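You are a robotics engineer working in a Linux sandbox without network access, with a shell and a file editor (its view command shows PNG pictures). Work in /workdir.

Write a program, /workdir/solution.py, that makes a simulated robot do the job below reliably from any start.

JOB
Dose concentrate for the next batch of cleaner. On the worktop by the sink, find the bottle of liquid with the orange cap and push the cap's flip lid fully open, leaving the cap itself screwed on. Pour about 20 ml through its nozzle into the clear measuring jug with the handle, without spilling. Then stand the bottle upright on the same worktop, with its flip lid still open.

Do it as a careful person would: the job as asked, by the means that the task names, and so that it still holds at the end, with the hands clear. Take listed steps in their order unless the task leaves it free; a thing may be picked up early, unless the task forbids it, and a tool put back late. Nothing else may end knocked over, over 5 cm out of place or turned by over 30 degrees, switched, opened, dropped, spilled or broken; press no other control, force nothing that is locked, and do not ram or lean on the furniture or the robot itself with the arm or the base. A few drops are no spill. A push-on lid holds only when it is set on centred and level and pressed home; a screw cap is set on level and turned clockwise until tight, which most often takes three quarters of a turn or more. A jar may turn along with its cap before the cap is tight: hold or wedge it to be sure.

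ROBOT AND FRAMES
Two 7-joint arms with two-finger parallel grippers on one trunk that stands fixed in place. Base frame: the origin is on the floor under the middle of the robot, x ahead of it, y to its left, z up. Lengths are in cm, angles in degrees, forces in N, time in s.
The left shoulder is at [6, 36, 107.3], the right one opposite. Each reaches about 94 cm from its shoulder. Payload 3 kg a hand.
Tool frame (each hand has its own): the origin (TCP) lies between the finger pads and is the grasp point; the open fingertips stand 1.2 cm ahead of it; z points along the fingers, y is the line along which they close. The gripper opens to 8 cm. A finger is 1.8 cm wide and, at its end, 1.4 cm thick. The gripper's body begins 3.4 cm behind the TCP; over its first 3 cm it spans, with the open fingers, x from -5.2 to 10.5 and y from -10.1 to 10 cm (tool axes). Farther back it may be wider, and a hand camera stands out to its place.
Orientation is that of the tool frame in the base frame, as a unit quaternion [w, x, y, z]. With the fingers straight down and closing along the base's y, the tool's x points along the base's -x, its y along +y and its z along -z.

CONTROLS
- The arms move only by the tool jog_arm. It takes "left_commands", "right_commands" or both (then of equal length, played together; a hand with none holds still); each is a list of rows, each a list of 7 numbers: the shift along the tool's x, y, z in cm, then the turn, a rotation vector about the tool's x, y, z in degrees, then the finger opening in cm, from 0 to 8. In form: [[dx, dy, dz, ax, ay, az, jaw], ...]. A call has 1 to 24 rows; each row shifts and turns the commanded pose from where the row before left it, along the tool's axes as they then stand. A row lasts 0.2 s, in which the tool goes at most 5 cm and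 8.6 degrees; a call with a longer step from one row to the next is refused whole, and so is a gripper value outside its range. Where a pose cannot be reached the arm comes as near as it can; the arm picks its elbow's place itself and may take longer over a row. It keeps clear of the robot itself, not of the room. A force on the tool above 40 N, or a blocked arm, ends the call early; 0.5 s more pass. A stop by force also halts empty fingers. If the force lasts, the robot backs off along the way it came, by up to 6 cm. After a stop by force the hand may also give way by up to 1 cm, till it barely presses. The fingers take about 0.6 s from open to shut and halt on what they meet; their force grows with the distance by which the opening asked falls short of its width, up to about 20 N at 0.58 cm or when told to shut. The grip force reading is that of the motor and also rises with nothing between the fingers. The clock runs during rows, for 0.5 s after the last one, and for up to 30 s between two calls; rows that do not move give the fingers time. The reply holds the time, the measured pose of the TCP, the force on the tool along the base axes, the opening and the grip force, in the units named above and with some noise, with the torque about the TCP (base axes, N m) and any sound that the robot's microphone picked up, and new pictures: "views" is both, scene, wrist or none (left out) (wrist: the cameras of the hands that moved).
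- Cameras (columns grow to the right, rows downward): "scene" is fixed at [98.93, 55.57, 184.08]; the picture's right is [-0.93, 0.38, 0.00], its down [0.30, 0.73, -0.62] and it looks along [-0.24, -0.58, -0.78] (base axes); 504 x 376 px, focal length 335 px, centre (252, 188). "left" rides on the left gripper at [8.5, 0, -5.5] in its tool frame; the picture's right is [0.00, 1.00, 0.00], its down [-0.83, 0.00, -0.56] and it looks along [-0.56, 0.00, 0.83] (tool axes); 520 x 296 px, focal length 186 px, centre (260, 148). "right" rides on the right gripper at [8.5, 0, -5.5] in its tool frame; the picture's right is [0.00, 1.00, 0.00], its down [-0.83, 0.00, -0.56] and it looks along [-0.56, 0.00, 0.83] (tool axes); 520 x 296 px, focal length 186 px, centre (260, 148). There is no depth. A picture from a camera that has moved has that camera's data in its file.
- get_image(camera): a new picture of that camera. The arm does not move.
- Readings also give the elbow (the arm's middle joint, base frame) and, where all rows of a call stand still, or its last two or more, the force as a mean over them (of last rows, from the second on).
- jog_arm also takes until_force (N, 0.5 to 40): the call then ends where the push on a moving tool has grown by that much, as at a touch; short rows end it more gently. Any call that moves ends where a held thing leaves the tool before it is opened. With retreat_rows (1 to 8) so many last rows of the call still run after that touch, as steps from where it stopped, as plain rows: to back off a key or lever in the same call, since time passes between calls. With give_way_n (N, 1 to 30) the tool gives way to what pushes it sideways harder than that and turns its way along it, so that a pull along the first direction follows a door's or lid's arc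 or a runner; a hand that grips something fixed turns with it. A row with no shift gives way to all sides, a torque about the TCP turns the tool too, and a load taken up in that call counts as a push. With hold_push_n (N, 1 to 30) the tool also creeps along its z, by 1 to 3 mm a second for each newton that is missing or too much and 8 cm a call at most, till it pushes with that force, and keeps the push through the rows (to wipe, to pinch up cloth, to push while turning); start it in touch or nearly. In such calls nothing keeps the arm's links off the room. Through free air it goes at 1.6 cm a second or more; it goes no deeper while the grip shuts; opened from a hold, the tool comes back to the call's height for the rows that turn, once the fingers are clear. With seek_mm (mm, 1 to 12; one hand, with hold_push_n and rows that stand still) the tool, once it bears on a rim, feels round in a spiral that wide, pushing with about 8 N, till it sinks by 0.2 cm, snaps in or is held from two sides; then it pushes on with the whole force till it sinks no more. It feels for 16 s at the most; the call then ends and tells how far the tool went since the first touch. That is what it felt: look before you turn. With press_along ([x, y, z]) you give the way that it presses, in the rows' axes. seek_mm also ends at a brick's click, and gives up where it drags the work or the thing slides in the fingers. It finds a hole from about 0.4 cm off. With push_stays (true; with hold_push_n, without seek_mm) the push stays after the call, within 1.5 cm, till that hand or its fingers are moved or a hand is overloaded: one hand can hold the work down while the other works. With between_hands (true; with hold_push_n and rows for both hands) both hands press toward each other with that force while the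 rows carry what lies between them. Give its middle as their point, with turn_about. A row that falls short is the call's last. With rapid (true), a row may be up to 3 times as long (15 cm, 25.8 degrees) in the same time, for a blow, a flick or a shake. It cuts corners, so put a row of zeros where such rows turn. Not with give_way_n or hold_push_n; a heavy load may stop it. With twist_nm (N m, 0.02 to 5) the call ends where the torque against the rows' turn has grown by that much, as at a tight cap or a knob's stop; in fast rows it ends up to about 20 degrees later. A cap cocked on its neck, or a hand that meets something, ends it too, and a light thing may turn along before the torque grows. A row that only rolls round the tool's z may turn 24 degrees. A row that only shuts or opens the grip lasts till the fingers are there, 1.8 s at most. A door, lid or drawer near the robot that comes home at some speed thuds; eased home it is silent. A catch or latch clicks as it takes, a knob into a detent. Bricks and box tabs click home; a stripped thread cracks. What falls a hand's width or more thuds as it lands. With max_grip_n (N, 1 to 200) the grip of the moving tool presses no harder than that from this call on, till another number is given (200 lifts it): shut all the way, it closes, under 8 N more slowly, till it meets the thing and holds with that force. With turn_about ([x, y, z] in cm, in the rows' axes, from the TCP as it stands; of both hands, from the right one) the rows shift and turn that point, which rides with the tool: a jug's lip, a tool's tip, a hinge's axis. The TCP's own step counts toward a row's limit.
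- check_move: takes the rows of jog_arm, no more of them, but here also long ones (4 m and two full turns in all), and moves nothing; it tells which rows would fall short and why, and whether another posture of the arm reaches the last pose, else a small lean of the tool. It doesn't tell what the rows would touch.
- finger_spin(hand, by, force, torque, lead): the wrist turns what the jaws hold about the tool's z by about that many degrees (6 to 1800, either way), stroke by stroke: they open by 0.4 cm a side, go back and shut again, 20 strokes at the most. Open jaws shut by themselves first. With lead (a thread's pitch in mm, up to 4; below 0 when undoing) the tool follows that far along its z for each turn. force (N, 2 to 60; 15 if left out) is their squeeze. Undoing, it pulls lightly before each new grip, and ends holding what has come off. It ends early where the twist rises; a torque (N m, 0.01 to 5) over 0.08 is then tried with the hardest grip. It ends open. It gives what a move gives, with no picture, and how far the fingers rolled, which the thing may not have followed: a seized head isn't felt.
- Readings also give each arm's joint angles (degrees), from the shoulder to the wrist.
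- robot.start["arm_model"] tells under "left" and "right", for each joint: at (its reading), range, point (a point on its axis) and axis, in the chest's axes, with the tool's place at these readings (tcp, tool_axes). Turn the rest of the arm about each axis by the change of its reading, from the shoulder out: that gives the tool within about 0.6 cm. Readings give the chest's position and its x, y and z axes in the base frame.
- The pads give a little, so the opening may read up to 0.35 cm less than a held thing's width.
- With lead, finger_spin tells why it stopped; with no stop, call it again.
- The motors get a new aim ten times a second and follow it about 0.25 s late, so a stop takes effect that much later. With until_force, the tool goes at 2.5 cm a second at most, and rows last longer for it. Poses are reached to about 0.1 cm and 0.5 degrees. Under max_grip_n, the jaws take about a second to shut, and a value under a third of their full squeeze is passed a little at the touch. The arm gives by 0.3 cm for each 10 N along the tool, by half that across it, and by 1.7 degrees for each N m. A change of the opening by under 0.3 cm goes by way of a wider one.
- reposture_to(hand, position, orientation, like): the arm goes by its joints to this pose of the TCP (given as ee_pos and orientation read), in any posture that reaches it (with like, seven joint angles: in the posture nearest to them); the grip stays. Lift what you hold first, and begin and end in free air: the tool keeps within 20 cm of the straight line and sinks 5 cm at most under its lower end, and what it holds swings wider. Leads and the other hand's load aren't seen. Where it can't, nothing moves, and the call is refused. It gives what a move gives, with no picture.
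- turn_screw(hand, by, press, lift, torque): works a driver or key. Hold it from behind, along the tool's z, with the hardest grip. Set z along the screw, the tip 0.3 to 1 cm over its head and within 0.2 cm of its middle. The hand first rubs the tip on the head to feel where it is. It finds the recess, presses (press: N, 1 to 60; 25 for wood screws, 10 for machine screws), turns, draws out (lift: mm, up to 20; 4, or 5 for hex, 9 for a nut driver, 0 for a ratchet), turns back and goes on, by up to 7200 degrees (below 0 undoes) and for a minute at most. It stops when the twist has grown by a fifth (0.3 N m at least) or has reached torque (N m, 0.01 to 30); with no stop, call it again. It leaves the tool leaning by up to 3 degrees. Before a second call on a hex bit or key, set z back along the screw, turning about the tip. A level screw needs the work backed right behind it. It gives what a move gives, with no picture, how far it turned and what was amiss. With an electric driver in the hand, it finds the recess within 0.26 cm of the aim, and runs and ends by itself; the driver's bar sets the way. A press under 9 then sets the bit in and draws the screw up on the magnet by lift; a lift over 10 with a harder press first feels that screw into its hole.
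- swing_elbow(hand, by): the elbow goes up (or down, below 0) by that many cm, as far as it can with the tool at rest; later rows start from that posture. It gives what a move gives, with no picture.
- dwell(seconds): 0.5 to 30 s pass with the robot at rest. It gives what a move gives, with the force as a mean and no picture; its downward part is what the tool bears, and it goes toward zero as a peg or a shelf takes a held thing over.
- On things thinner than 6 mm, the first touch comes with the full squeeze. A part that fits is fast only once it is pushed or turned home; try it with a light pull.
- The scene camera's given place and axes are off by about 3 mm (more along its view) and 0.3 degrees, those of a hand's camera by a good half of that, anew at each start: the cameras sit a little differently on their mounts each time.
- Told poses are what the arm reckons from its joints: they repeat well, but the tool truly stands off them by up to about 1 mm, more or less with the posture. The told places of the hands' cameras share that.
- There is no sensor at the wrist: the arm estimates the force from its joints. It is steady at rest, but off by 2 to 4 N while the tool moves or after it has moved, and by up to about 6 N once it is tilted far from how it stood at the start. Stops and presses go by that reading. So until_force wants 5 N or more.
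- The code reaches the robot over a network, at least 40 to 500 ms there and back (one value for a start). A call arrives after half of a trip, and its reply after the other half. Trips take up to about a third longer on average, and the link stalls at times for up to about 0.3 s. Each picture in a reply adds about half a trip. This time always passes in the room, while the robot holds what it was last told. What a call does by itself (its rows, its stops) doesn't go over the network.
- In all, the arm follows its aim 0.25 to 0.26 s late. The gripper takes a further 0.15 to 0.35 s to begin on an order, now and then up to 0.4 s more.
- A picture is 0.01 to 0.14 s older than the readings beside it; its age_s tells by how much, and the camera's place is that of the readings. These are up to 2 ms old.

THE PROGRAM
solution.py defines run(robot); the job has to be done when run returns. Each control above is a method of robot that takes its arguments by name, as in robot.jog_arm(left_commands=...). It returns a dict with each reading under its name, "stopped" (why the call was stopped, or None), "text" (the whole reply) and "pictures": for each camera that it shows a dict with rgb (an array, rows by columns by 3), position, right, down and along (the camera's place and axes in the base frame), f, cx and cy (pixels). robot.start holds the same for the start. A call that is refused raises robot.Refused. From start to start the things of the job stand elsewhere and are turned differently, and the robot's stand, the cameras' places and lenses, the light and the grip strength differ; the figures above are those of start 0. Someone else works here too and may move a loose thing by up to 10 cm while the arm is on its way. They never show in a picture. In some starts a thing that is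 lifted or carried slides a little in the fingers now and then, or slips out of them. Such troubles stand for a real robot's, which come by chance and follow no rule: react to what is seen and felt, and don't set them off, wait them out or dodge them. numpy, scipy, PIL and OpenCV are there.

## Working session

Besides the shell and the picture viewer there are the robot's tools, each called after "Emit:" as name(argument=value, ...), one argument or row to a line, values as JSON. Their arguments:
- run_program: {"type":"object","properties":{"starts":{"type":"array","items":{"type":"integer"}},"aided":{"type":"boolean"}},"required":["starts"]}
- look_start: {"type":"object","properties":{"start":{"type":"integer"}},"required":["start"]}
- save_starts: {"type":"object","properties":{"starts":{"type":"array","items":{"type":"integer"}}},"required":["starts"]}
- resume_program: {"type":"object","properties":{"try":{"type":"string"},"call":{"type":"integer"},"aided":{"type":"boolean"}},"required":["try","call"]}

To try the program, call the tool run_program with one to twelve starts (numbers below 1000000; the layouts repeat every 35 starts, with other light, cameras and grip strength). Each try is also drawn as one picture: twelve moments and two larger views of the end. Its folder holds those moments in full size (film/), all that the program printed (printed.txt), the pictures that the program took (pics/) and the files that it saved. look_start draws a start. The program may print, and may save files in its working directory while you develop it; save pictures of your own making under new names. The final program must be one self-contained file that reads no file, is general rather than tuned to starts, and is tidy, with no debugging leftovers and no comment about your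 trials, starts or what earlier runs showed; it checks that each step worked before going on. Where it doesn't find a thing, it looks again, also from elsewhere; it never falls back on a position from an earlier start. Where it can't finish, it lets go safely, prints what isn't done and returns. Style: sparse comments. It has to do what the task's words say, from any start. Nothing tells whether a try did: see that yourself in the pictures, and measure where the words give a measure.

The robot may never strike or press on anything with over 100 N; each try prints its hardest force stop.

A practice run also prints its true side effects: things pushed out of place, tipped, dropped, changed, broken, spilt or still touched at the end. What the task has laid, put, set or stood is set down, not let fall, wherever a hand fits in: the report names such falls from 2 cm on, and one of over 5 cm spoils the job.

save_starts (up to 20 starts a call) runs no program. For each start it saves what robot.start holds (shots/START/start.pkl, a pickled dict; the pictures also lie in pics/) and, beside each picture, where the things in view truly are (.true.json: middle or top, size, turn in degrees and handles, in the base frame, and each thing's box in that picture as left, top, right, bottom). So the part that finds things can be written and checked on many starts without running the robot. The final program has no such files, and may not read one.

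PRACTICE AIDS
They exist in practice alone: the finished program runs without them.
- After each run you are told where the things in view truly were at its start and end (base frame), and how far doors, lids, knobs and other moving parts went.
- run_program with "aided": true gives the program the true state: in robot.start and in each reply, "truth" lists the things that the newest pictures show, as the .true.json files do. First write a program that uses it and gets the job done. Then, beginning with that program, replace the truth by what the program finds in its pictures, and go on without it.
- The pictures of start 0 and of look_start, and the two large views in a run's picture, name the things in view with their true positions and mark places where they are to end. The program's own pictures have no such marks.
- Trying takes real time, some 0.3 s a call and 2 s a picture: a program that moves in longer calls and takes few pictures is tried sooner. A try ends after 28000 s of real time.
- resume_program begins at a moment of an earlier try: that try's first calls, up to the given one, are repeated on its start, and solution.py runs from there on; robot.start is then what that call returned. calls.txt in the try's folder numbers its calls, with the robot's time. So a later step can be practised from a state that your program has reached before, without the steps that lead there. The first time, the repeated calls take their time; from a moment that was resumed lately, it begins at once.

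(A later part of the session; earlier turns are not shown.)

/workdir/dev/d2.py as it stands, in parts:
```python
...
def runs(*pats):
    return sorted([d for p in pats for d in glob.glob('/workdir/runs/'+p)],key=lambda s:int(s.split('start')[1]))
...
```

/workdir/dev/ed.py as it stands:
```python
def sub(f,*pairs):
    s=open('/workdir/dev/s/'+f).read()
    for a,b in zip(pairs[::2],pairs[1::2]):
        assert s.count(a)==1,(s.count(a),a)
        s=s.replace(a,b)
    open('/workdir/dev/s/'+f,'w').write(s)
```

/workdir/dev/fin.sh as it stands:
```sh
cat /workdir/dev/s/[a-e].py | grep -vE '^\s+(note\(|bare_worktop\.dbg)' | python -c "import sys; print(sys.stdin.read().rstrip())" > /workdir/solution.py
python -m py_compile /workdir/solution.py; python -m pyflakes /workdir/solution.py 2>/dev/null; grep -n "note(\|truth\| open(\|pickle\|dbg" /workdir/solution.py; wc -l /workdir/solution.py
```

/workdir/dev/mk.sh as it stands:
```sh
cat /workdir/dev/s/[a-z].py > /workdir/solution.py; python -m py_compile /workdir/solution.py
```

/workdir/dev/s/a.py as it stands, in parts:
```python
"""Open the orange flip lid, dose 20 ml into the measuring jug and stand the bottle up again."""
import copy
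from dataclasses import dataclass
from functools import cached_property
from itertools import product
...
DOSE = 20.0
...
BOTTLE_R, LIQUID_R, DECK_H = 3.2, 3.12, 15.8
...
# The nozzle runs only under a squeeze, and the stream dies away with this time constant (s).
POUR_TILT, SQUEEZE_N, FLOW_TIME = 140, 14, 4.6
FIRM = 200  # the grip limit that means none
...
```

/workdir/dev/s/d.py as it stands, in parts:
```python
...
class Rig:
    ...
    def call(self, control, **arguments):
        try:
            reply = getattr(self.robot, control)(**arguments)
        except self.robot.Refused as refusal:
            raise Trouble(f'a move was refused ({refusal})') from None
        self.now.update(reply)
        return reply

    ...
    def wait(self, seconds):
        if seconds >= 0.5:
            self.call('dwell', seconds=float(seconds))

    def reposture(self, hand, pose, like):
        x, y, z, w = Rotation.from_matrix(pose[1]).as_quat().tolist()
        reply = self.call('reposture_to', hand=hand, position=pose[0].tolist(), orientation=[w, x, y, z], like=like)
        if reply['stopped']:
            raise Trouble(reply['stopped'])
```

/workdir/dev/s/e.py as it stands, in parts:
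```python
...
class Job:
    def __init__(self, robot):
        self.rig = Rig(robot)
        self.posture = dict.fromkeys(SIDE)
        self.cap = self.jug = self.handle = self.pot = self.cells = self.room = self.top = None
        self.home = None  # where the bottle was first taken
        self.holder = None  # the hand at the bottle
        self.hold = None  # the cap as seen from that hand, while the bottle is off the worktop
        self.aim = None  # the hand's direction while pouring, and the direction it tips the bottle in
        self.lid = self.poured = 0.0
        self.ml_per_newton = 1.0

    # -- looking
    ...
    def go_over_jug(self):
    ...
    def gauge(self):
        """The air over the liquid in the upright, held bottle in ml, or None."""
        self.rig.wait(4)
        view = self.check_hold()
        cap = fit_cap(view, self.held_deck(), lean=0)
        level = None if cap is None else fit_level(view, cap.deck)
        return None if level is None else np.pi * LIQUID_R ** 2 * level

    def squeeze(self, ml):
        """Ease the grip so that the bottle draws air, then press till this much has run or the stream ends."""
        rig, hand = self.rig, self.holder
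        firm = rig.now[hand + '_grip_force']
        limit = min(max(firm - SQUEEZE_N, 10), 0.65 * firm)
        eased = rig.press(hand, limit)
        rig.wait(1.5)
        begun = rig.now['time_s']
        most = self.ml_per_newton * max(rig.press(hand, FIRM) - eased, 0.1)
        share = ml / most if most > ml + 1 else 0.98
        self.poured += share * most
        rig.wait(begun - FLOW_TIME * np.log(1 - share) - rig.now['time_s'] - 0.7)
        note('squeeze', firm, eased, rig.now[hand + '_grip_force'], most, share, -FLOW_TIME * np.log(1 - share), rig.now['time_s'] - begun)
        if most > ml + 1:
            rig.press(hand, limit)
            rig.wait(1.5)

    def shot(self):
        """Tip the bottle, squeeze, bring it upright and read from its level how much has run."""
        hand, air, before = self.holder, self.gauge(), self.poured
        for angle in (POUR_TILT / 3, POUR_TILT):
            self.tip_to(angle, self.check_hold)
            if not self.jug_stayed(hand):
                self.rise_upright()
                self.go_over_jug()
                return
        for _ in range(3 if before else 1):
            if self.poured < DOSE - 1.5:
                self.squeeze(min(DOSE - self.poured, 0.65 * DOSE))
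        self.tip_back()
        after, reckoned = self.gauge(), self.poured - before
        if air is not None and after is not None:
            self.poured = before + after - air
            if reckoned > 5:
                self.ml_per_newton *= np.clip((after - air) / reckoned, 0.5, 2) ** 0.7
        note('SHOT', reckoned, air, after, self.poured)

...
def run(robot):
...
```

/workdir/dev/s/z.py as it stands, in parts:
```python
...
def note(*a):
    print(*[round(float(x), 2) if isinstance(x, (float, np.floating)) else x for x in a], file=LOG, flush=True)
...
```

Emit:
run_program(
  starts=[20,21,22,23,24],
)

```text
start 20: the program ran to its end; ended at 272 s after 170 calls; force stops 0; side effects: none; picture: runs/040_start20/film.png
truly, at the start (base frame, cm): flip lid of the concentrate bottle middle [82.3, -8.4, 107.3], turned to -0.0 degrees (shut 0.0, open 150.0); concentrate bottle middle [82.3, -8.4, 98.8], turned -174.0 degrees; measuring jug middle [79.3, 8.3, 98.2], turned 152.0 degrees; right sink unit worktop top [95.8, -9.2, 91.0], turned -90.0 degrees
truly, at the end (base frame, cm): flip lid of the concentrate bottle middle [83.4, -10.6, 107.0], turned to 150.0 degrees (shut 0.0, open 150.0); concentrate bottle middle [82.4, -8.2, 98.8], turned -158.0 degrees; measuring jug middle [79.3, 8.3, 98.2], turned 152.0 degrees; right sink unit worktop top [95.8, -9.2, 91.0], turned -90.0 degrees; orange cap middle [82.4, -8.2, 106.3], turned -158.0 degrees; batch pad middle [82.0, -26.0, 91.4], turned -90.0 degrees
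truly, parts that move: flip lid of the concentrate bottle turns from 0 (shut) to 150 (open) degrees: -0 at the start, -0 to 150 on the way, 150 at the end; top right sink unit drawer slides from 0 (shut) to 475 (open) mm: 0 at the start, 0 to 0 on the way, 0 at the end; flip lid of the empty stock bottle turns from 0 (shut) to 150 (open) degrees: -0 at the start, -0 to -0 on the way, -0 at the end; second right sink unit drawer slides from 0 (shut) to 475 (open) mm: 0 at the start, 0 to 0 on the way, 0 at the end
Done: 20.5 ml poured, and the bottle stands with its lid at 150 degrees.

start 21: the program ran to its end; ended at 471 s after 238 calls; force stops 0; side effects: none; picture: runs/040_start21/film.png
truly, at the start (base frame, cm): flip lid of the concentrate bottle middle [78.6, -18.5, 107.3], turned to -0.0 degrees (shut 0.0, open 150.0); concentrate bottle middle [78.6, -18.5, 98.8], turned -24.0 degrees; measuring jug middle [79.5, 1.0, 98.2], turned 92.0 degrees; right sink unit worktop top [90.8, -14.2, 91.0], turned -90.0 degrees; orange cap middle [78.6, -18.5, 106.3], turned -24.0 degrees
truly, at the end (base frame, cm): flip lid of the concentrate bottle middle [79.0, -21.2, 107.0], turned to 150.0 degrees (shut 0.0, open 150.0); concentrate bottle middle [78.7, -18.5, 98.8], turned -171.0 degrees; measuring jug middle [79.5, 1.0, 98.2], turned 92.0 degrees; right sink unit worktop top [90.8, -14.2, 91.0], turned -90.0 degrees; orange cap middle [78.7, -18.5, 106.3], turned -171.0 degrees; batch pad middle [77.0, -31.0, 91.4], turned -90.0 degrees
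truly, parts that move: flip lid of the concentrate bottle turns from 0 (shut) to 150 (open) degrees: -0 at the start, -0 to 150 on the way, 150 at the end; top right sink unit drawer slides from 0 (shut) to 475 (open) mm: 0 at the start, 0 to 0 on the way, 0 at the end; flip lid of the empty stock bottle turns from 0 (shut) to 150 (open) degrees: -0 at the start, -0 to -0 on the way, -0 at the end; second right sink unit drawer slides from 0 (shut) to 475 (open) mm: 0 at the start, 0 to 0 on the way, 0 at the end
Not done: 23.7 ml are poured, not about 20.

start 22: the program ran to its end; ended at 353 s after 220 calls; force stops 0; side effects: none; picture: runs/040_start22/film.png
truly, at the start (base frame, cm): flip lid of the concentrate bottle middle [80.0, -15.8, 107.3], turned to -0.0 degrees (shut 0.0, open 150.0); concentrate bottle middle [80.0, -15.8, 98.8], turned 0.0 degrees; measuring jug middle [73.5, 0.5, 98.2], turned 121.0 degrees; right sink unit worktop top [90.8, -9.2, 91.0], turned -90.0 degrees
truly, at the end (base frame, cm): flip lid of the concentrate bottle middle [80.9, -18.1, 107.0], turned to 150.0 degrees (shut 0.0, open 150.0); concentrate bottle middle [80.1, -15.6, 98.8], turned -163.0 degrees; measuring jug middle [68.2, 8.2, 98.2], turned 126.0 degrees; right sink unit worktop top [90.8, -9.2, 91.0], turned -90.0 degrees; orange cap middle [80.1, -15.6, 106.3], turned -163.0 degrees; batch pad middle [77.0, -26.0, 91.4], turned -90.0 degrees
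truly, parts that move: flip lid of the concentrate bottle turns from 0 (shut) to 150 (open) degrees: -0 at the start, -0 to 150 on the way, 150 at the end; flip lid of the empty stock bottle turns from 0 (shut) to 150 (open) degrees: -0 at the start, -0 to -0 on the way, -0 at the end; top right sink unit drawer slides from 0 (shut) to 475 (open) mm: 0 at the start, 0 to 0 on the way, 0 at the end; second right sink unit drawer slides from 0 (shut) to 475 (open) mm: 0 at the start, 0 to 0 on the way, 0 at the end
Done: 20.3 ml poured, and the bottle stands with its lid at 150 degrees.

start 23: the program ran to its end; ended at 549 s after 302 calls; force stops 0; side effects: none; picture: runs/040_start23/film.png
truly, at the start (base frame, cm): flip lid of the concentrate bottle middle [75.5, -8.7, 107.3], turned to -0.0 degrees (shut 0.0, open 150.0); concentrate bottle middle [75.5, -8.7, 98.8], turned 115.0 degrees; measuring jug middle [79.4, 17.0, 98.2], turned 123.0 degrees; right sink unit worktop top [85.8, -9.2, 91.0], turned -90.0 degrees; orange cap middle [75.5, -8.7, 106.3], turned 115.0 degrees
truly, at the end (base frame, cm): flip lid of the concentrate bottle middle [75.5, -6.0, 107.0], turned to 150.0 degrees (shut 0.0, open 150.0); concentrate bottle middle [75.4, -8.6, 98.8], turned -3.0 degrees; measuring jug middle [79.5, 17.0, 98.2], turned 124.0 degrees; right sink unit worktop top [85.8, -9.2, 91.0], turned -90.0 degrees; orange cap middle [75.4, -8.6, 106.3], turned -3.0 degrees; batch pad middle [72.0, -26.0, 91.4], turned -90.0 degrees
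truly, parts that move: flip lid of the concentrate bottle turns from 0 (shut) to 150 (open) degrees: -0 at the start, -0 to 150 on the way, 150 at the end; flip lid of the empty stock bottle turns from 0 (shut) to 150 (open) degrees: -0 at the start, -0 to -0 on the way, -0 at the end; top right sink unit drawer slides from 0 (shut) to 475 (open) mm: 0 at the start, 0 to 0 on the way, 0 at the end; tap spout turns from 0 (shut) to 60 (open) degrees: 0 at the start, 0 to 0 on the way, 0 at the end; tap lever turns from 0 (shut) to 40 (open) degrees: 0 at the start, 0 to 0 on the way, 0 at the end
Trouble: stopped in row 8 (left hand): the held thing left the tool; the commanded pose is now the measured one.
Done: 19.3 ml poured, and the bottle stands with its lid at 151 degrees.

start 24: the program ran to its end; ended at 317 s after 208 calls; force stops 0; side effects: none; picture: runs/040_start24/film.png
truly, at the start (base frame, cm): flip lid of the concentrate bottle middle [78.0, -12.7, 107.3], turned to -0.0 degrees (shut 0.0, open 150.0); concentrate bottle middle [78.0, -12.7, 98.8], turned 31.0 degrees; measuring jug middle [67.2, 13.1, 98.2], turned -44.0 degrees; right sink unit worktop top [90.8, -14.2, 91.0], turned -90.0 degrees; orange cap middle [78.0, -12.7, 106.3], turned 31.0 degrees
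truly, at the end (base frame, cm): flip lid of the concentrate bottle middle [79.3, -15.7, 107.0], turned to 150.0 degrees (shut 0.0, open 150.0); concentrate bottle middle [78.8, -13.1, 98.8], turned -168.0 degrees; measuring jug middle [67.2, 13.1, 98.2], turned -44.0 degrees; right sink unit worktop top [90.8, -14.2, 91.0], turned -90.0 degrees; orange cap middle [78.8, -13.1, 106.3], turned -168.0 degrees; batch pad middle [77.0, -31.0, 91.4], turned -90.0 degrees
truly, parts that move: flip lid of the concentrate bottle turns from 0 (shut) to 150 (open) degrees: -0 at the start, -0 to 150 on the way, 150 at the end; top right sink unit drawer slides from 0 (shut) to 475 (open) mm: 0 at the start, 0 to 0 on the way, 0 at the end; flip lid of the empty stock bottle turns from 0 (shut) to 150 (open) degrees: -0 at the start, -0 to -0 on the way, -0 at the end; second right sink unit drawer slides from 0 (shut) to 475 (open) mm: 0 at the start, 0 to 0 on the way, 0 at the end
Done: 20.5 ml poured, and the bottle stands with its lid at 150 degrees.
```

```bash
cd /workdir/dev; cp ../solution.py final_v1.py; grep -nE "dwell|max_grip" ../runs/040_start21/calls.txt | tail -32 | cut -c1-110; sh mk.sh
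```

```text
135:135 264.5 s dwell
148:148 286.6 s dwell
150:150 298.3 s dwell
152:152 302.3 s dwell
161:161 323.1 s dwell
165:165 331.5 s dwell
178:178 353.1 s dwell
181:181 358.5 s dwell
190:190 379.4 s dwell
194:194 387.9 s dwell
207:207 409.4 s dwell
210:210 414.9 s dwell
219:219 435.7 s dwell
```

Emit:
run_program(
  starts=[21],
  aided=true,
)

```text
start 21: the program ran to its end; ended at 473 s after 238 calls; force stops 0; side effects: none; picture: runs/041_start21/film.png
truly, at the start (base frame, cm): flip lid of the concentrate bottle middle [78.6, -18.5, 107.3], turned to -0.0 degrees (shut 0.0, open 150.0); concentrate bottle middle [78.6, -18.5, 98.8], turned -24.0 degrees; measuring jug middle [79.5, 1.0, 98.2], turned 92.0 degrees; right sink unit worktop top [90.8, -14.2, 91.0], turned -90.0 degrees; orange cap middle [78.6, -18.5, 106.3], turned -24.0 degrees
truly, at the end (base frame, cm): flip lid of the concentrate bottle middle [79.0, -21.2, 107.0], turned to 150.0 degrees (shut 0.0, open 150.0); concentrate bottle middle [78.6, -18.6, 98.8], turned -171.0 degrees; measuring jug middle [79.5, 1.0, 98.2], turned 92.0 degrees; right sink unit worktop top [90.8, -14.2, 91.0], turned -90.0 degrees; orange cap middle [78.6, -18.6, 106.3], turned -171.0 degrees; batch pad middle [77.0, -31.0, 91.4], turned -90.0 degrees
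truly, parts that move: flip lid of the concentrate bottle turns from 0 (shut) to 150 (open) degrees: -0 at the start, -0 to 150 on the way, 150 at the end; top right sink unit drawer slides from 0 (shut) to 475 (open) mm: 0 at the start, 0 to 0 on the way, 0 at the end; flip lid of the empty stock bottle turns from 0 (shut) to 150 (open) degrees: -0 at the start, -0 to -0 on the way, -0 at the end; second right sink unit drawer slides from 0 (shut) to 475 (open) mm: 0 at the start, 0 to 0 on the way, 0 at the end
Done: 21.3 ml poured, and the bottle stands with its lid at 150 degrees.
```

```bash
cd /workdir/dev; grep -E "^(SHOT|squeeze|level)" ../runs/041_start21/log.txt; grep -B4 -A1 "^squeeze" ../runs/041_start21/log.txt | grep "^  >" | awk '{print $2,$3,$NF}' | tr '\n' ';'; echo; for f in $(ls -v ../runs/038*/log.txt); do echo $(echo $f | cut -d/ -f3) $(grep -E "^(SHOT|squeeze)" $f | awk '/^SHOT/{print "["$2"->"$4-$3"]"} /^squeeze/{print "F"$2"/"$3"/"$4" want"$7" t"$8}'); done
```

```text
level [ 0.05  0.02 -7.01] 5.14
squeeze 23.1 10.4 24.2 14.1 0.92 11.73 11.9
level [ 0.05  0.01 -7.45] 4.85
SHOT 13.0 214.38 227.99 13.61
level [ 0.05  0.01 -7.45] 4.77
squeeze 24.4 10.0 24.9 15.38 0.42 2.47 1.6
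level [ 0.04  0.02 -7.57] 4.84
SHOT 6.39 227.99 231.51 17.12
level [ 0.04  0.04 -7.58] 4.7
squeeze 24.4 9.9 24.8 10.12 0.28 1.54 1.5
level [ 0.05  0.03 -7.71] 4.61
SHOT 2.88 231.81 235.94 21.25
147 284.8 6.24;149 288.8 6.22;151 300.8 6.24;179 356.0 6.22;180 357.6 6.22;206 408.9 6.22;208 412.9 6.22;209 414.5 6.24;
038_start41 F41.7/26.4/43.3 want18.0 t18.0 [16.66->16.36] F40.8/26.2/44.0 want1.07 t1.2 [3.64->2.92]
038_start54 F35.8/22.7/37.0 want18.0 t18.0 [14.7->15.59] F33.1/18.9/37.7 want1.17 t1.3 [4.4->5.05]
038_start70 F37.9/22.7/37.4 want18.0 t18.1 [14.31->13.31] F37.4/23.4/37.7 want3.22 t3.3 [6.69->6.73]
038_start71 F41.7/26.0/41.9 want18.0 t18.1 [14.8->14.7] F41.3/25.6/41.0 want1.95 t1.3 [5.3->4.41]
038_start72 F44.1/27.2/43.1 want18.0 t18.0 [15.68->16.52] F43.3/26.8/43.1 want1.06 t1.3 [3.49->3.52]
038_start73 F25.0/11.0/26.4 want18.0 t17.8 [15.78->18.05]
038_start74 F29.9/15.8/29.3 want18.0 t18.1 [13.62->13.61] F30.0/15.5/30.0 want2.76 t2.9 [6.4->6.41]
038_start75 F29.4/15.0/28.6 want18.0 t17.8 [13.03->13.46] F28.6/14.8/29.0 want2.75 t2.7 [6.54->5.65]
038_start76 F23.1/10.1/23.5 want18.0 t18.2 [14.01->17.73] F23.5/9.6/23.3 want0.69 t1.4 [2.26->2.91]
038_start77 F44.0/26.9/43.4 want18.0 t18.0 [15.68->14.98] F43.0/26.5/43.2 want1.71 t1.2 [5.02->3.67]
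038_start78 F30.0/15.5/29.0 want18.0 t18.0 [13.52->13.75] F29.1/15.6/29.2 want2.73 t2.8 [6.25->5.66]
038_start79 F30.9/16.0/30.3 want18.0 t18.0 [14.01->19.89]
```

```bash
cd /workdir/dev; cat > e1.py <<'EOF'
from ed import sub
sub('a.py', "import copy\n", "import copy\nimport time\n")
sub('e.py', """        self.poured += share * most
        rig.wait(begun - FLOW_TIME * np.log(1 - share) - rig.now['time_s'] - 0.7)
        note('squeeze', firm, eased, rig.now[hand + '_grip_force'], most, share, -FLOW_TIME * np.log(1 - share), rig.now['time_s'] - begun)
""", """        lasting = max(-FLOW_TIME * np.log(1 - share), rig.now['time_s'] - begun)
        self.poured += most * (1 - np.exp(-lasting / FLOW_TIME))
        rig.wait_until(begun + lasting)
        note('squeeze', firm, eased, rig.now[hand + '_grip_force'], most, share, -FLOW_TIME * np.log(1 - share), lasting)
""", "np.clip((after - air) / reckoned, 0.5, 2) ** 0.7", "np.clip((after - air) / reckoned, 0.5, 2) ** min(reckoned / DOSE, 1)",
"""            if reckoned > 5:
                self.ml_per_newton""", """            self.ml_per_newton""")
sub('d.py', """            self.call('dwell', seconds=float(seconds))
""", """            self.call('dwell', seconds=float(seconds))

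    def wait_until(self, moment):
        self.wait(moment - self.now['time_s'] - 1.2)
        time.sleep(max(moment - self.now['time_s'], 0))
""")
EOF
python e1.py; sh mk.sh; grep -n -A8 "for _ in range(3 if before" s/e.py; grep -n "reposture" ../runs/040_start23/calls.txt | tr '\n' ';'
```

```text
521:        for _ in range(3 if before else 1):
522-            if self.poured < DOSE - 1.5:
523-                self.squeeze(min(DOSE - self.poured, 0.65 * DOSE))
524-        self.tip_back()
525-        after, reckoned = self.gauge(), self.poured - before
526-        if air is not None and after is not None:
527-            self.poured = before + after - air
528-            self.ml_per_newton *= np.clip((after - air) / reckoned, 0.5, 2) ** min(reckoned / DOSE, 1)
529-        note('SHOT', reckoned, air, after, self.poured)
1:1 5.5 s reposture_to;3:3 11.6 s reposture_to;19:19 41.7 s reposture_to;122:122 229.1 s reposture_to;147:147 268.7 s reposture_to;150:150 277.7 s reposture_to;166:166 309.1 s reposture_to;205:205 368.3 s reposture_to;
```

View /workdir/runs/040_start23/film.png

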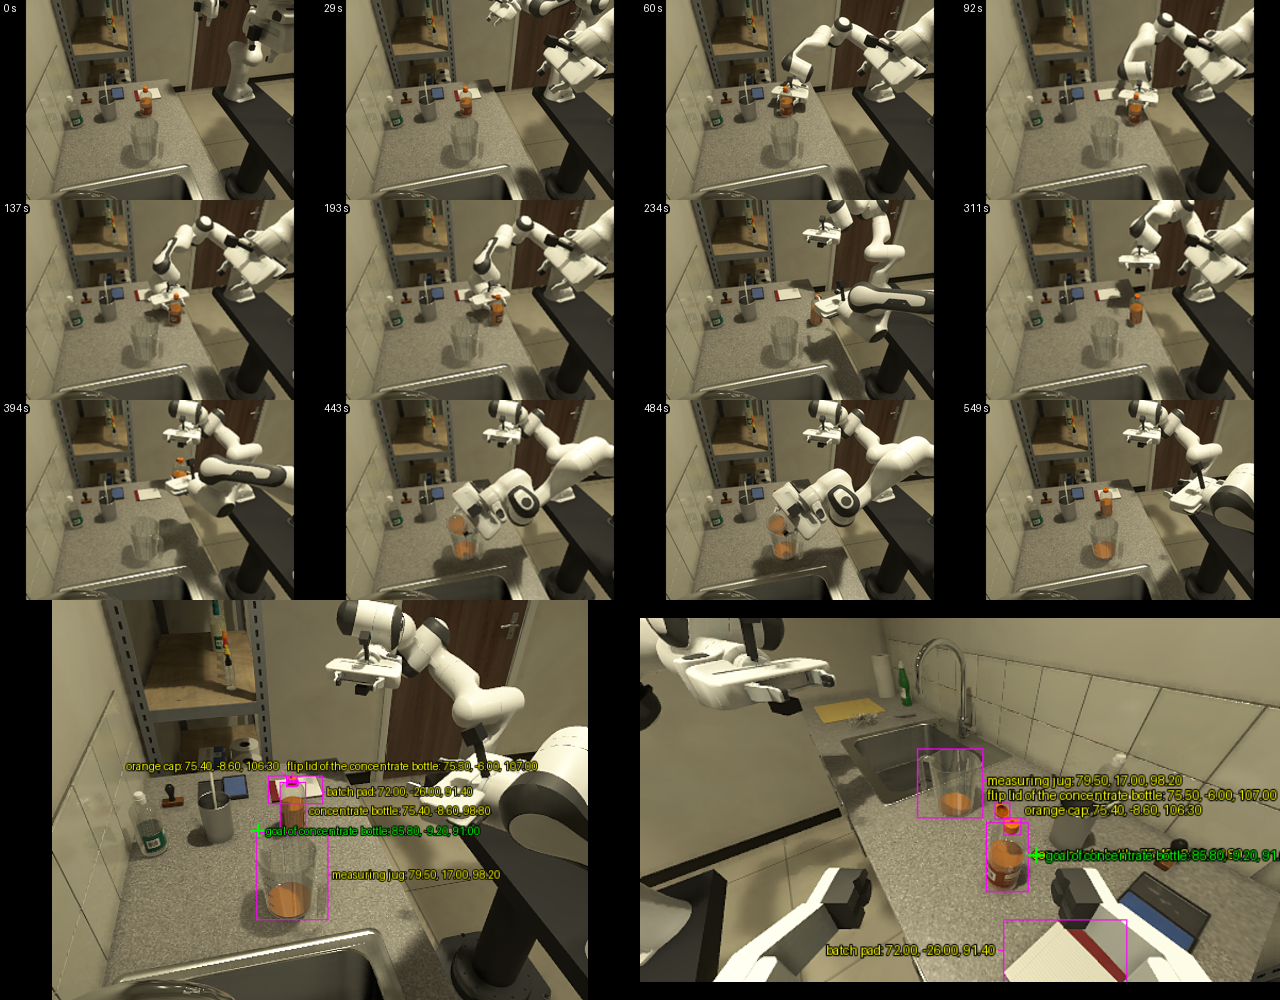

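```bash
cd /workdir/dev; grep -h ^SHOT ../runs/037_start44/log.txt; cat > e1.py <<'EOF'
from ed import sub
sub('e.py', '''        """The air over the liquid in the upright, held bottle in ml, or None."""''', '''        """Read from the level in the upright, held bottle how much has been poured."""''',
"""        return None if level is None else np.pi * LIQUID_R ** 2 * level
""", """        if level is not None:
            air = np.pi * LIQUID_R ** 2 * level
            if self.first_air is None:
                self.first_air = air - self.poured
            self.poured = air - self.first_air
""",
"""        self.lid = self.poured = 0.0
""", """        self.first_air = None  # ml over the liquid before pouring
        self.lid = self.poured = 0.0
""",
'''        """Tip the bottle, squeeze, bring it upright and read from its level how much has run."""
        hand, air, before = self.holder, self.gauge(), self.poured
''', '''        """Tip the bottle, squeeze, bring it upright and learn from its level how fast it runs."""
        hand, before = self.holder, self.poured
''', "range(3 if before else 1)", "range(3 if before > 3 else 1)",
"""        after, reckoned = self.gauge(), self.poured - before
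        if air is not None and after is not None:
            self.poured = before + after - air
            self.ml_per_newton *= np.clip((after - air) / reckoned, 0.5, 2) ** min(reckoned / DOSE, 1)
        note('SHOT', reckoned, air, after, self.poured)
""", """        reckoned = self.poured - before
        self.gauge()
        self.ml_per_newton *= np.clip((self.poured - before) / reckoned, 0.5, 2) ** min(reckoned / DOSE, 1)
        note('SHOT', reckoned, before, self.poured, self.poured)
""", """        self.go_over_jug()
        for _ in range(8):""", """        self.go_over_jug()
        self.gauge()
        for _ in range(8):""")
EOF
python e1.py; sh mk.sh; cat > ds.sh <<'EOF'
for f in $(ls -v /workdir/runs/$1/log.txt); do echo $(echo $f | cut -d/ -f4) $(grep -E "^(SHOT|squeeze)" $f | awk '/^SHOT/{print "["$2"->"$4-$3"]"} /^squeeze/{print "F"$2"/"$3"/"$4" t"$8}'); done
EOF
```

```text
SHOT 14.11 214.23 230.3 16.07
SHOT 3.93 234.72 238.25 19.6
```

Emit:
run_program(
  starts=[21,79,80,82,83,84],
  aided=true,
)

```text
start 21: the program ran to its end; ended at 419 s after 215 calls; force stops 0; side effects: none; picture: runs/042_start21/film.png
truly, at the start (base frame, cm): flip lid of the concentrate bottle middle [78.6, -18.5, 107.3], turned to -0.0 degrees (shut 0.0, open 150.0); concentrate bottle middle [78.6, -18.5, 98.8], turned -24.0 degrees; measuring jug middle [79.5, 1.0, 98.2], turned 92.0 degrees; right sink unit worktop top [90.8, -14.2, 91.0], turned -90.0 degrees; orange cap middle [78.6, -18.5, 106.3], turned -24.0 degrees
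truly, at the end (base frame, cm): flip lid of the concentrate bottle middle [79.0, -21.2, 107.0], turned to 150.0 degrees (shut 0.0, open 150.0); concentrate bottle middle [78.6, -18.6, 98.8], turned -171.0 degrees; measuring jug middle [72.7, 6.3, 98.2], turned 93.0 degrees; right sink unit worktop top [90.8, -14.2, 91.0], turned -90.0 degrees; orange cap middle [78.6, -18.6, 106.3], turned -171.0 degrees; batch pad middle [77.0, -31.0, 91.4], turned -90.0 degrees
truly, parts that move: flip lid of the concentrate bottle turns from 0 (shut) to 150 (open) degrees: -0 at the start, -0 to 150 on the way, 150 at the end; top right sink unit drawer slides from 0 (shut) to 475 (open) mm: 0 at the start, 0 to 0 on the way, 0 at the end; flip lid of the empty stock bottle turns from 0 (shut) to 150 (open) degrees: -0 at the start, -0 to -0 on the way, -0 at the end; second right sink unit drawer slides from 0 (shut) to 475 (open) mm: 0 at the start, 0 to 0 on the way, 0 at the end
Done: 20.0 ml poured, and the bottle stands with its lid at 150 degrees.

start 79: the program ran to its end; ended at 453 s after 260 calls; force stops 0; side effects: none; picture: runs/042_start79/film.png
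truly, at the start (base frame, cm): flip lid of the concentrate bottle middle [83.3, -11.9, 107.3], turned to -0.0 degrees (shut 0.0, open 150.0); concentrate bottle middle [83.3, -11.9, 98.8], turned -78.0 degrees; measuring jug middle [88.4, 18.3, 98.2], turned -180.0 degrees; right sink unit worktop top [90.8, -9.2, 91.0], turned -90.0 degrees
truly, at the end (base frame, cm): flip lid of the concentrate bottle middle [84.7, -9.6, 107.0], turned to 150.0 degrees (shut 0.0, open 150.0); concentrate bottle middle [83.3, -11.8, 98.8], turned -32.0 degrees; measuring jug middle [88.4, 18.3, 98.2], turned -180.0 degrees; right sink unit worktop top [90.8, -9.2, 91.0], turned -90.0 degrees; orange cap middle [83.3, -11.8, 106.3], turned -32.0 degrees; batch pad middle [77.0, -26.0, 91.4], turned -90.0 degrees
truly, parts that move: flip lid of the concentrate bottle turns from 0 (shut) to 150 (open) degrees: -0 at the start, -0 to 150 on the way, 150 at the end; flip lid of the empty stock bottle turns from 0 (shut) to 150 (open) degrees: -0 at the start, -0 to -0 on the way, -0 at the end; top right sink unit drawer slides from 0 (shut) to 475 (open) mm: 0 at the start, 0 to 0 on the way, 0 at the end; second right sink unit drawer slides from 0 (shut) to 475 (open) mm: 0 at the start, 0 to 0 on the way, 0 at the end; tap spout turns from 0 (shut) to 60 (open) degrees: 0 at the start, 0 to 0 on the way, 0 at the end; tap lever turns from 0 (shut) to 40 (open) degrees: 0 at the start, 0 to 0 on the way, 0 at the end
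Done: 22.2 ml poured, and the bottle stands with its lid at 150 degrees.

start 80: the program ran to its end; ended at 253 s after 178 calls; force stops 0; side effects: none; picture: runs/042_start80/film.png
truly, at the start (base frame, cm): flip lid of the concentrate bottle middle [76.0, -19.4, 107.3], turned to -0.0 degrees (shut 0.0, open 150.0); concentrate bottle middle [76.0, -19.4, 98.8], turned 155.0 degrees; measuring jug middle [74.1, 13.2, 98.2], turned -2.0 degrees; right sink unit worktop top [90.8, -14.2, 91.0], turned -90.0 degrees
truly, at the end (base frame, cm): flip lid of the concentrate bottle middle [76.3, -21.9, 107.0], turned to 150.0 degrees (shut 0.0, open 150.0); concentrate bottle middle [75.9, -19.3, 98.8], turned -172.0 degrees; measuring jug middle [74.1, 13.2, 98.2], turned -1.0 degrees; right sink unit worktop top [90.8, -14.2, 91.0], turned -90.0 degrees; orange cap middle [75.9, -19.3, 106.3], turned -172.0 degrees; batch pad middle [77.0, -31.0, 91.4], turned -90.0 degrees; stirring paddle middle [91.9, -17.0, 100.1], turned 0.0 degrees
truly, parts that move: flip lid of the concentrate bottle turns from 0 (shut) to 150 (open) degrees: -0 at the start, -0 to 150 on the way, 150 at the end; flip lid of the empty stock bottle turns from 0 (shut) to 150 (open) degrees: -0 at the start, -0 to -0 on the way, -0 at the end; top right sink unit drawer slides from 0 (shut) to 475 (open) mm: 0 at the start, 0 to 0 on the way, 0 at the end; second right sink unit drawer slides from 0 (shut) to 475 (open) mm: 0 at the start, 0 to 0 on the way, 0 at the end
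Done: 19.1 ml poured, and the bottle stands with its lid at 150 degrees.

start 82: the program ran to its end; ended at 386 s after 231 calls; force stops 0; side effects: none; picture: runs/042_start82/film.png
truly, at the start (base frame, cm): flip lid of the concentrate bottle middle [74.3, -5.6, 107.3], turned to -0.0 degrees (shut 0.0, open 150.0); concentrate bottle middle [74.3, -5.6, 98.8], turned 22.0 degrees; measuring jug middle [83.1, 24.5, 98.2], turned -4.0 degrees; right sink unit worktop top [85.8, -4.2, 91.0], turned -90.0 degrees; orange cap middle [74.3, -5.6, 106.3], turned 22.0 degrees
truly, at the end (base frame, cm): flip lid of the concentrate bottle middle [75.9, -3.2, 107.0], turned to 150.0 degrees (shut 0.0, open 150.0); concentrate bottle middle [74.3, -5.4, 98.8], turned -37.0 degrees; measuring jug middle [83.1, 24.5, 98.2], turned -4.0 degrees; right sink unit worktop top [85.8, -4.2, 91.0], turned -90.0 degrees; orange cap middle [74.3, -5.4, 106.3], turned -37.0 degrees; batch pad middle [72.0, -21.0, 91.4], turned -90.0 degrees
truly, parts that move: flip lid of the concentrate bottle turns from 0 (shut) to 150 (open) degrees: -0 at the start, -0 to 150 on the way, 150 at the end; flip lid of the empty stock bottle turns from 0 (shut) to 150 (open) degrees: -0 at the start, -0 to -0 on the way, -0 at the end; top right sink unit drawer slides from 0 (shut) to 475 (open) mm: 0 at the start, 0 to 0 on the way, 0 at the end; second right sink unit drawer slides from 0 (shut) to 475 (open) mm: 0 at the start, 0 to 0 on the way, 0 at the end; tap spout turns from 0 (shut) to 60 (open) degrees: 0 at the start, 0 to 0 on the way, 0 at the end; tap lever turns from 0 (shut) to 40 (open) degrees: 0 at the start, 0 to 0 on the way, 0 at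 the end
Done: 19.9 ml poured, and the bottle stands with its lid at 150 degrees.

start 83: the program ran to its end; ended at 487 s after 251 calls; force stops 0; side effects: none; picture: runs/042_start83/film.png
truly, at the start (base frame, cm): flip lid of the concentrate bottle middle [81.5, -11.7, 107.3], turned to -0.0 degrees (shut 0.0, open 150.0); concentrate bottle middle [81.5, -11.7, 98.8], turned -30.0 degrees; measuring jug middle [91.9, 10.9, 98.2], turned -69.0 degrees; right sink unit worktop top [90.8, -14.2, 91.0], turned -90.0 degrees
truly, at the end (base frame, cm): flip lid of the concentrate bottle middle [67.3, 2.1, 107.0], turned to 150.0 degrees (shut 0.0, open 150.0); concentrate bottle middle [65.8, 0.0, 98.8], turned -37.0 degrees; measuring jug middle [91.9, 10.9, 98.2], turned -69.0 degrees; right sink unit worktop top [90.8, -14.2, 91.0], turned -90.0 degrees; orange cap middle [65.8, 0.0, 106.3], turned -37.0 degrees; batch pad middle [77.0, -31.0, 91.4], turned -90.0 degrees; stirring paddle middle [91.9, -17.0, 100.1], turned 0.0 degrees
truly, parts that move: flip lid of the concentrate bottle turns from 0 (shut) to 150 (open) degrees: -0 at the start, -0 to 150 on the way, 150 at the end; flip lid of the empty stock bottle turns from 0 (shut) to 150 (open) degrees: -0 at the start, -0 to -0 on the way, -0 at the end; top right sink unit drawer slides from 0 (shut) to 475 (open) mm: 0 at the start, 0 to 0 on the way, 0 at the end; second right sink unit drawer slides from 0 (shut) to 475 (open) mm: 0 at the start, 0 to 0 on the way, 0 at the end; tap spout turns from 0 (shut) to 60 (open) degrees: 0 at the start, 0 to 0 on the way, 0 at the end; tap lever turns from 0 (shut) to 40 (open) degrees: 0 at the start, 0 to 0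 on the way, 0 at the end
Done: 19.0 ml poured, and the bottle stands with its lid at 151 degrees.

start 84: the program ran to its end; ended at 279 s after 177 calls; force stops 0; side effects: none; picture: runs/042_start84/film.png
truly, at the start (base frame, cm): flip lid of the concentrate bottle middle [71.1, -13.4, 107.3], turned to -0.0 degrees (shut 0.0, open 150.0); concentrate bottle middle [71.1, -13.4, 98.8], turned 165.0 degrees; measuring jug middle [65.4, 0.8, 98.2], turned 173.0 degrees; right sink unit worktop top [85.8, -14.2, 91.0], turned -90.0 degrees; orange cap middle [71.1, -13.4, 106.3], turned 165.0 degrees
truly, at the end (base frame, cm): flip lid of the concentrate bottle middle [72.0, -15.9, 107.0], turned to 150.0 degrees (shut 0.0, open 150.0); concentrate bottle middle [71.0, -13.4, 98.8], turned -159.0 degrees; measuring jug middle [65.4, 0.8, 98.2], turned 173.0 degrees; right sink unit worktop top [85.8, -14.2, 91.0], turned -90.0 degrees; orange cap middle [71.0, -13.4, 106.3], turned -159.0 degrees; batch pad middle [72.0, -31.0, 91.4], turned -90.0 degrees; stirring paddle middle [91.0, -13.8, 100.1], turned 0.0 degrees
truly, parts that move: flip lid of the concentrate bottle turns from 0 (shut) to 150 (open) degrees: -0 at the start, -0 to 150 on the way, 150 at the end; flip lid of the empty stock bottle turns from 0 (shut) to 150 (open) degrees: -0 at the start, -0 to -0 on the way, -0 at the end
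Done: 19.3 ml poured, and the bottle stands with its lid at 150 degrees.
```

```bash
cd /workdir/dev; sh ds.sh '042*'; for r in 042_start79 038_start79; do echo $r; sed -n '/^aim/,/^spot/p' ../runs/$r/log.txt | python -c "
import sys,re
o=[]
for l in sys.stdin:
    if l.startswith('   T orange'): t=l.split()[-1]
    m=re.match(r'cap \[\s*(\S+)\s+(\S+)\s+(\S+)',l)
    if m and float(m[3])<12: o.append(f'{t}:{m[3]}')
    if l.startswith(('SHOT','squeeze')): o.append(l.split()[0])
print(*o)"; done
```

```text
042_start21 F21.5/10.4/24.3 t11.03 [13.0->13.63] F24.7/10.5/24.8 t2.6 [6.37->6.41]
042_start79 F30.4/16.4/30.9 t11.03 [13.0->11.62] F30.9/16.2/30.8 t4.38 [8.38->10.55]
042_start80 F29.4/15.2/29.9 t11.37 [13.0->14.9] F30.0/15.0/30.3 t1.68 [5.1->4.2]
042_start82 F24.3/10.6/24.3 t18.0 [12.35->14.82] F23.7/9.9/24.1 t1.82 [5.18->5.04]
042_start83 F41.8/25.7/41.4 t8.39 [13.0->15.16] F41.3/25.4/41.8 t1.6 [5.32->3.81]
042_start84 F41.0/25.0/40.6 t8.1 [13.0->12.85] F39.9/24.9/40.5 t2.85 [7.15->6.42]
042_start79
0:7.28 46:7.27 93:7.27 140:7.27 squeeze 140:7.27 93:7.27 46:7.27 0:7.27 0:7.27 SHOT 47:7.27 93:7.27 140:7.27 squeeze 140:7.27 93:7.27 47:7.27 0:7.27 0:7.27 SHOT
038_start79
0:7.63 46:7.62 93:7.62 139:8.28 squeeze 139:8.28 93:8.44 93:8.6 47:8.59 0:8.13 0:8.13 SHOT
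```

```bash
cd /workdir/dev; cat > t25.py <<'EOF'
import glob,numpy as np
D=[]
for f in sorted(x for p in ('035','037','038','041','042') for x in glob.glob(f'/workdir/runs/{p}*/log.txt')):
    s=[];p=0;lv=[]
    for l in open(f):
        w=l.split()
        if l.startswith('squeeze'): p+=(float(w[3])-float(w[2]))*(1-np.exp(-float(w[7])/4.6)); t=float(w[7])
        if l.startswith('SHOT'): s.append((p,float(w[3])-float(w[2]),t)); p=0
    if len(s)>1: D.append((*s[0],*s[1]))
D=np.array(D); e1=D[:,1]-D[:,0]; e2=D[:,4]-D[:,3]
print(len(D),'first',e1.mean().round(2),e1.std().round(2),'second',e2.mean().round(2),e2.std().round(2),'corr',np.corrcoef(e1,e2)[0,1].round(2))
for k in (0,0.3,0.65): e=D[:,4]-D[:,3]*(D[:,1]/D[:,0])**k; print(k,e.mean().round(2),e.std().round(2),np.abs(e).max().round(2))
print(np.polyfit(D[:,3],D[:,4],1))
EOF
python t25.py; grep -h ^level ../runs/042_start79/log.txt ../runs/042_start83/log.txt
```

```text
33 first 0.39 1.22 second 0.14 0.78 corr -0.18
0 0.14 0.78 1.59
0.3 0.12 0.82 1.92
0.65 0.09 0.91 2.29
[ 1.07271387 -0.26861499]
level [ 0.03 -0.05 -7.01] 4.88
level [ 0.02  0.03 -7.39] 4.41
level [-0.02 -0.04 -7.74] 4.46
level [-0.02  0.05 -6.99] 4.93
level [ 0.03 -0.11 -7.49] 4.37
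level [ 0.03 -0.07 -7.61] 4.4
```

```bash
cd /workdir/dev; cat > e1.py <<'EOF'
from ed import sub
sub('a.py', "POUR_TILT, SQUEEZE_N, FLOW_TIME = 140, 14, 4.6", "POUR_TILT, SQUEEZE_N, ML_PER_N, FLOW_TIME = 140, 14, 1.02, 4.6")
sub('e.py', "        self.ml_per_newton = 1.0\n", "", "most = self.ml_per_newton *", "most = ML_PER_N *",
"bring it upright and learn from its level how fast it runs.", "bring it upright and read its level.",
"""        for angle in (POUR_TILT / 3, POUR_TILT):
""", """        for angle in (POUR_TILT / 3, POUR_TILT):
            seat = self.hold.deck[2]
""",
"""        for _ in range(3 if before > 3 else 1):
""", """        slid = abs(self.hold.deck[2] - seat) > 0.3  # a slide may press out an unknown amount
        for _ in range(1 if before < 3 else 0 if slid else 3):
""",
"""        reckoned = self.poured - before
        self.gauge()
        self.ml_per_newton *= np.clip((self.poured - before) / reckoned, 0.5, 2) ** min(reckoned / DOSE, 1)
        note('SHOT', reckoned, before, self.poured, self.poured)
""", """        self.gauge()
        note('SHOT', slid, before, self.poured, self.poured)
""")
EOF
python e1.py; sh fin.sh; cp ../solution.py final_v2.py; md5sum ../solution.py; sed -n '/    def shot/,/    def tip_back/p' ../solution.py
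```

```text
1179 /workdir/solution.py
632d7068bca88323696a8478c52390aa  ../solution.py
    def shot(self):
        """Tip the bottle, squeeze, bring it upright and read its level."""
        hand, before = self.holder, self.poured
        for angle in (POUR_TILT / 3, POUR_TILT):
            seat = self.hold.deck[2]
            self.tip_to(angle, self.check_hold)
            if not self.jug_stayed(hand):
                self.rise_upright()
                self.go_over_jug()
                return
        slid = abs(self.hold.deck[2] - seat) > 0.3  # a slide may press out an unknown amount
        for _ in range(1 if before < 3 else 0 if slid else 3):
            if self.poured < DOSE - 1.5:
                self.squeeze(min(DOSE - self.poured, 0.65 * DOSE))
        self.tip_back()
        self.gauge()

    def tip_back(self):
```

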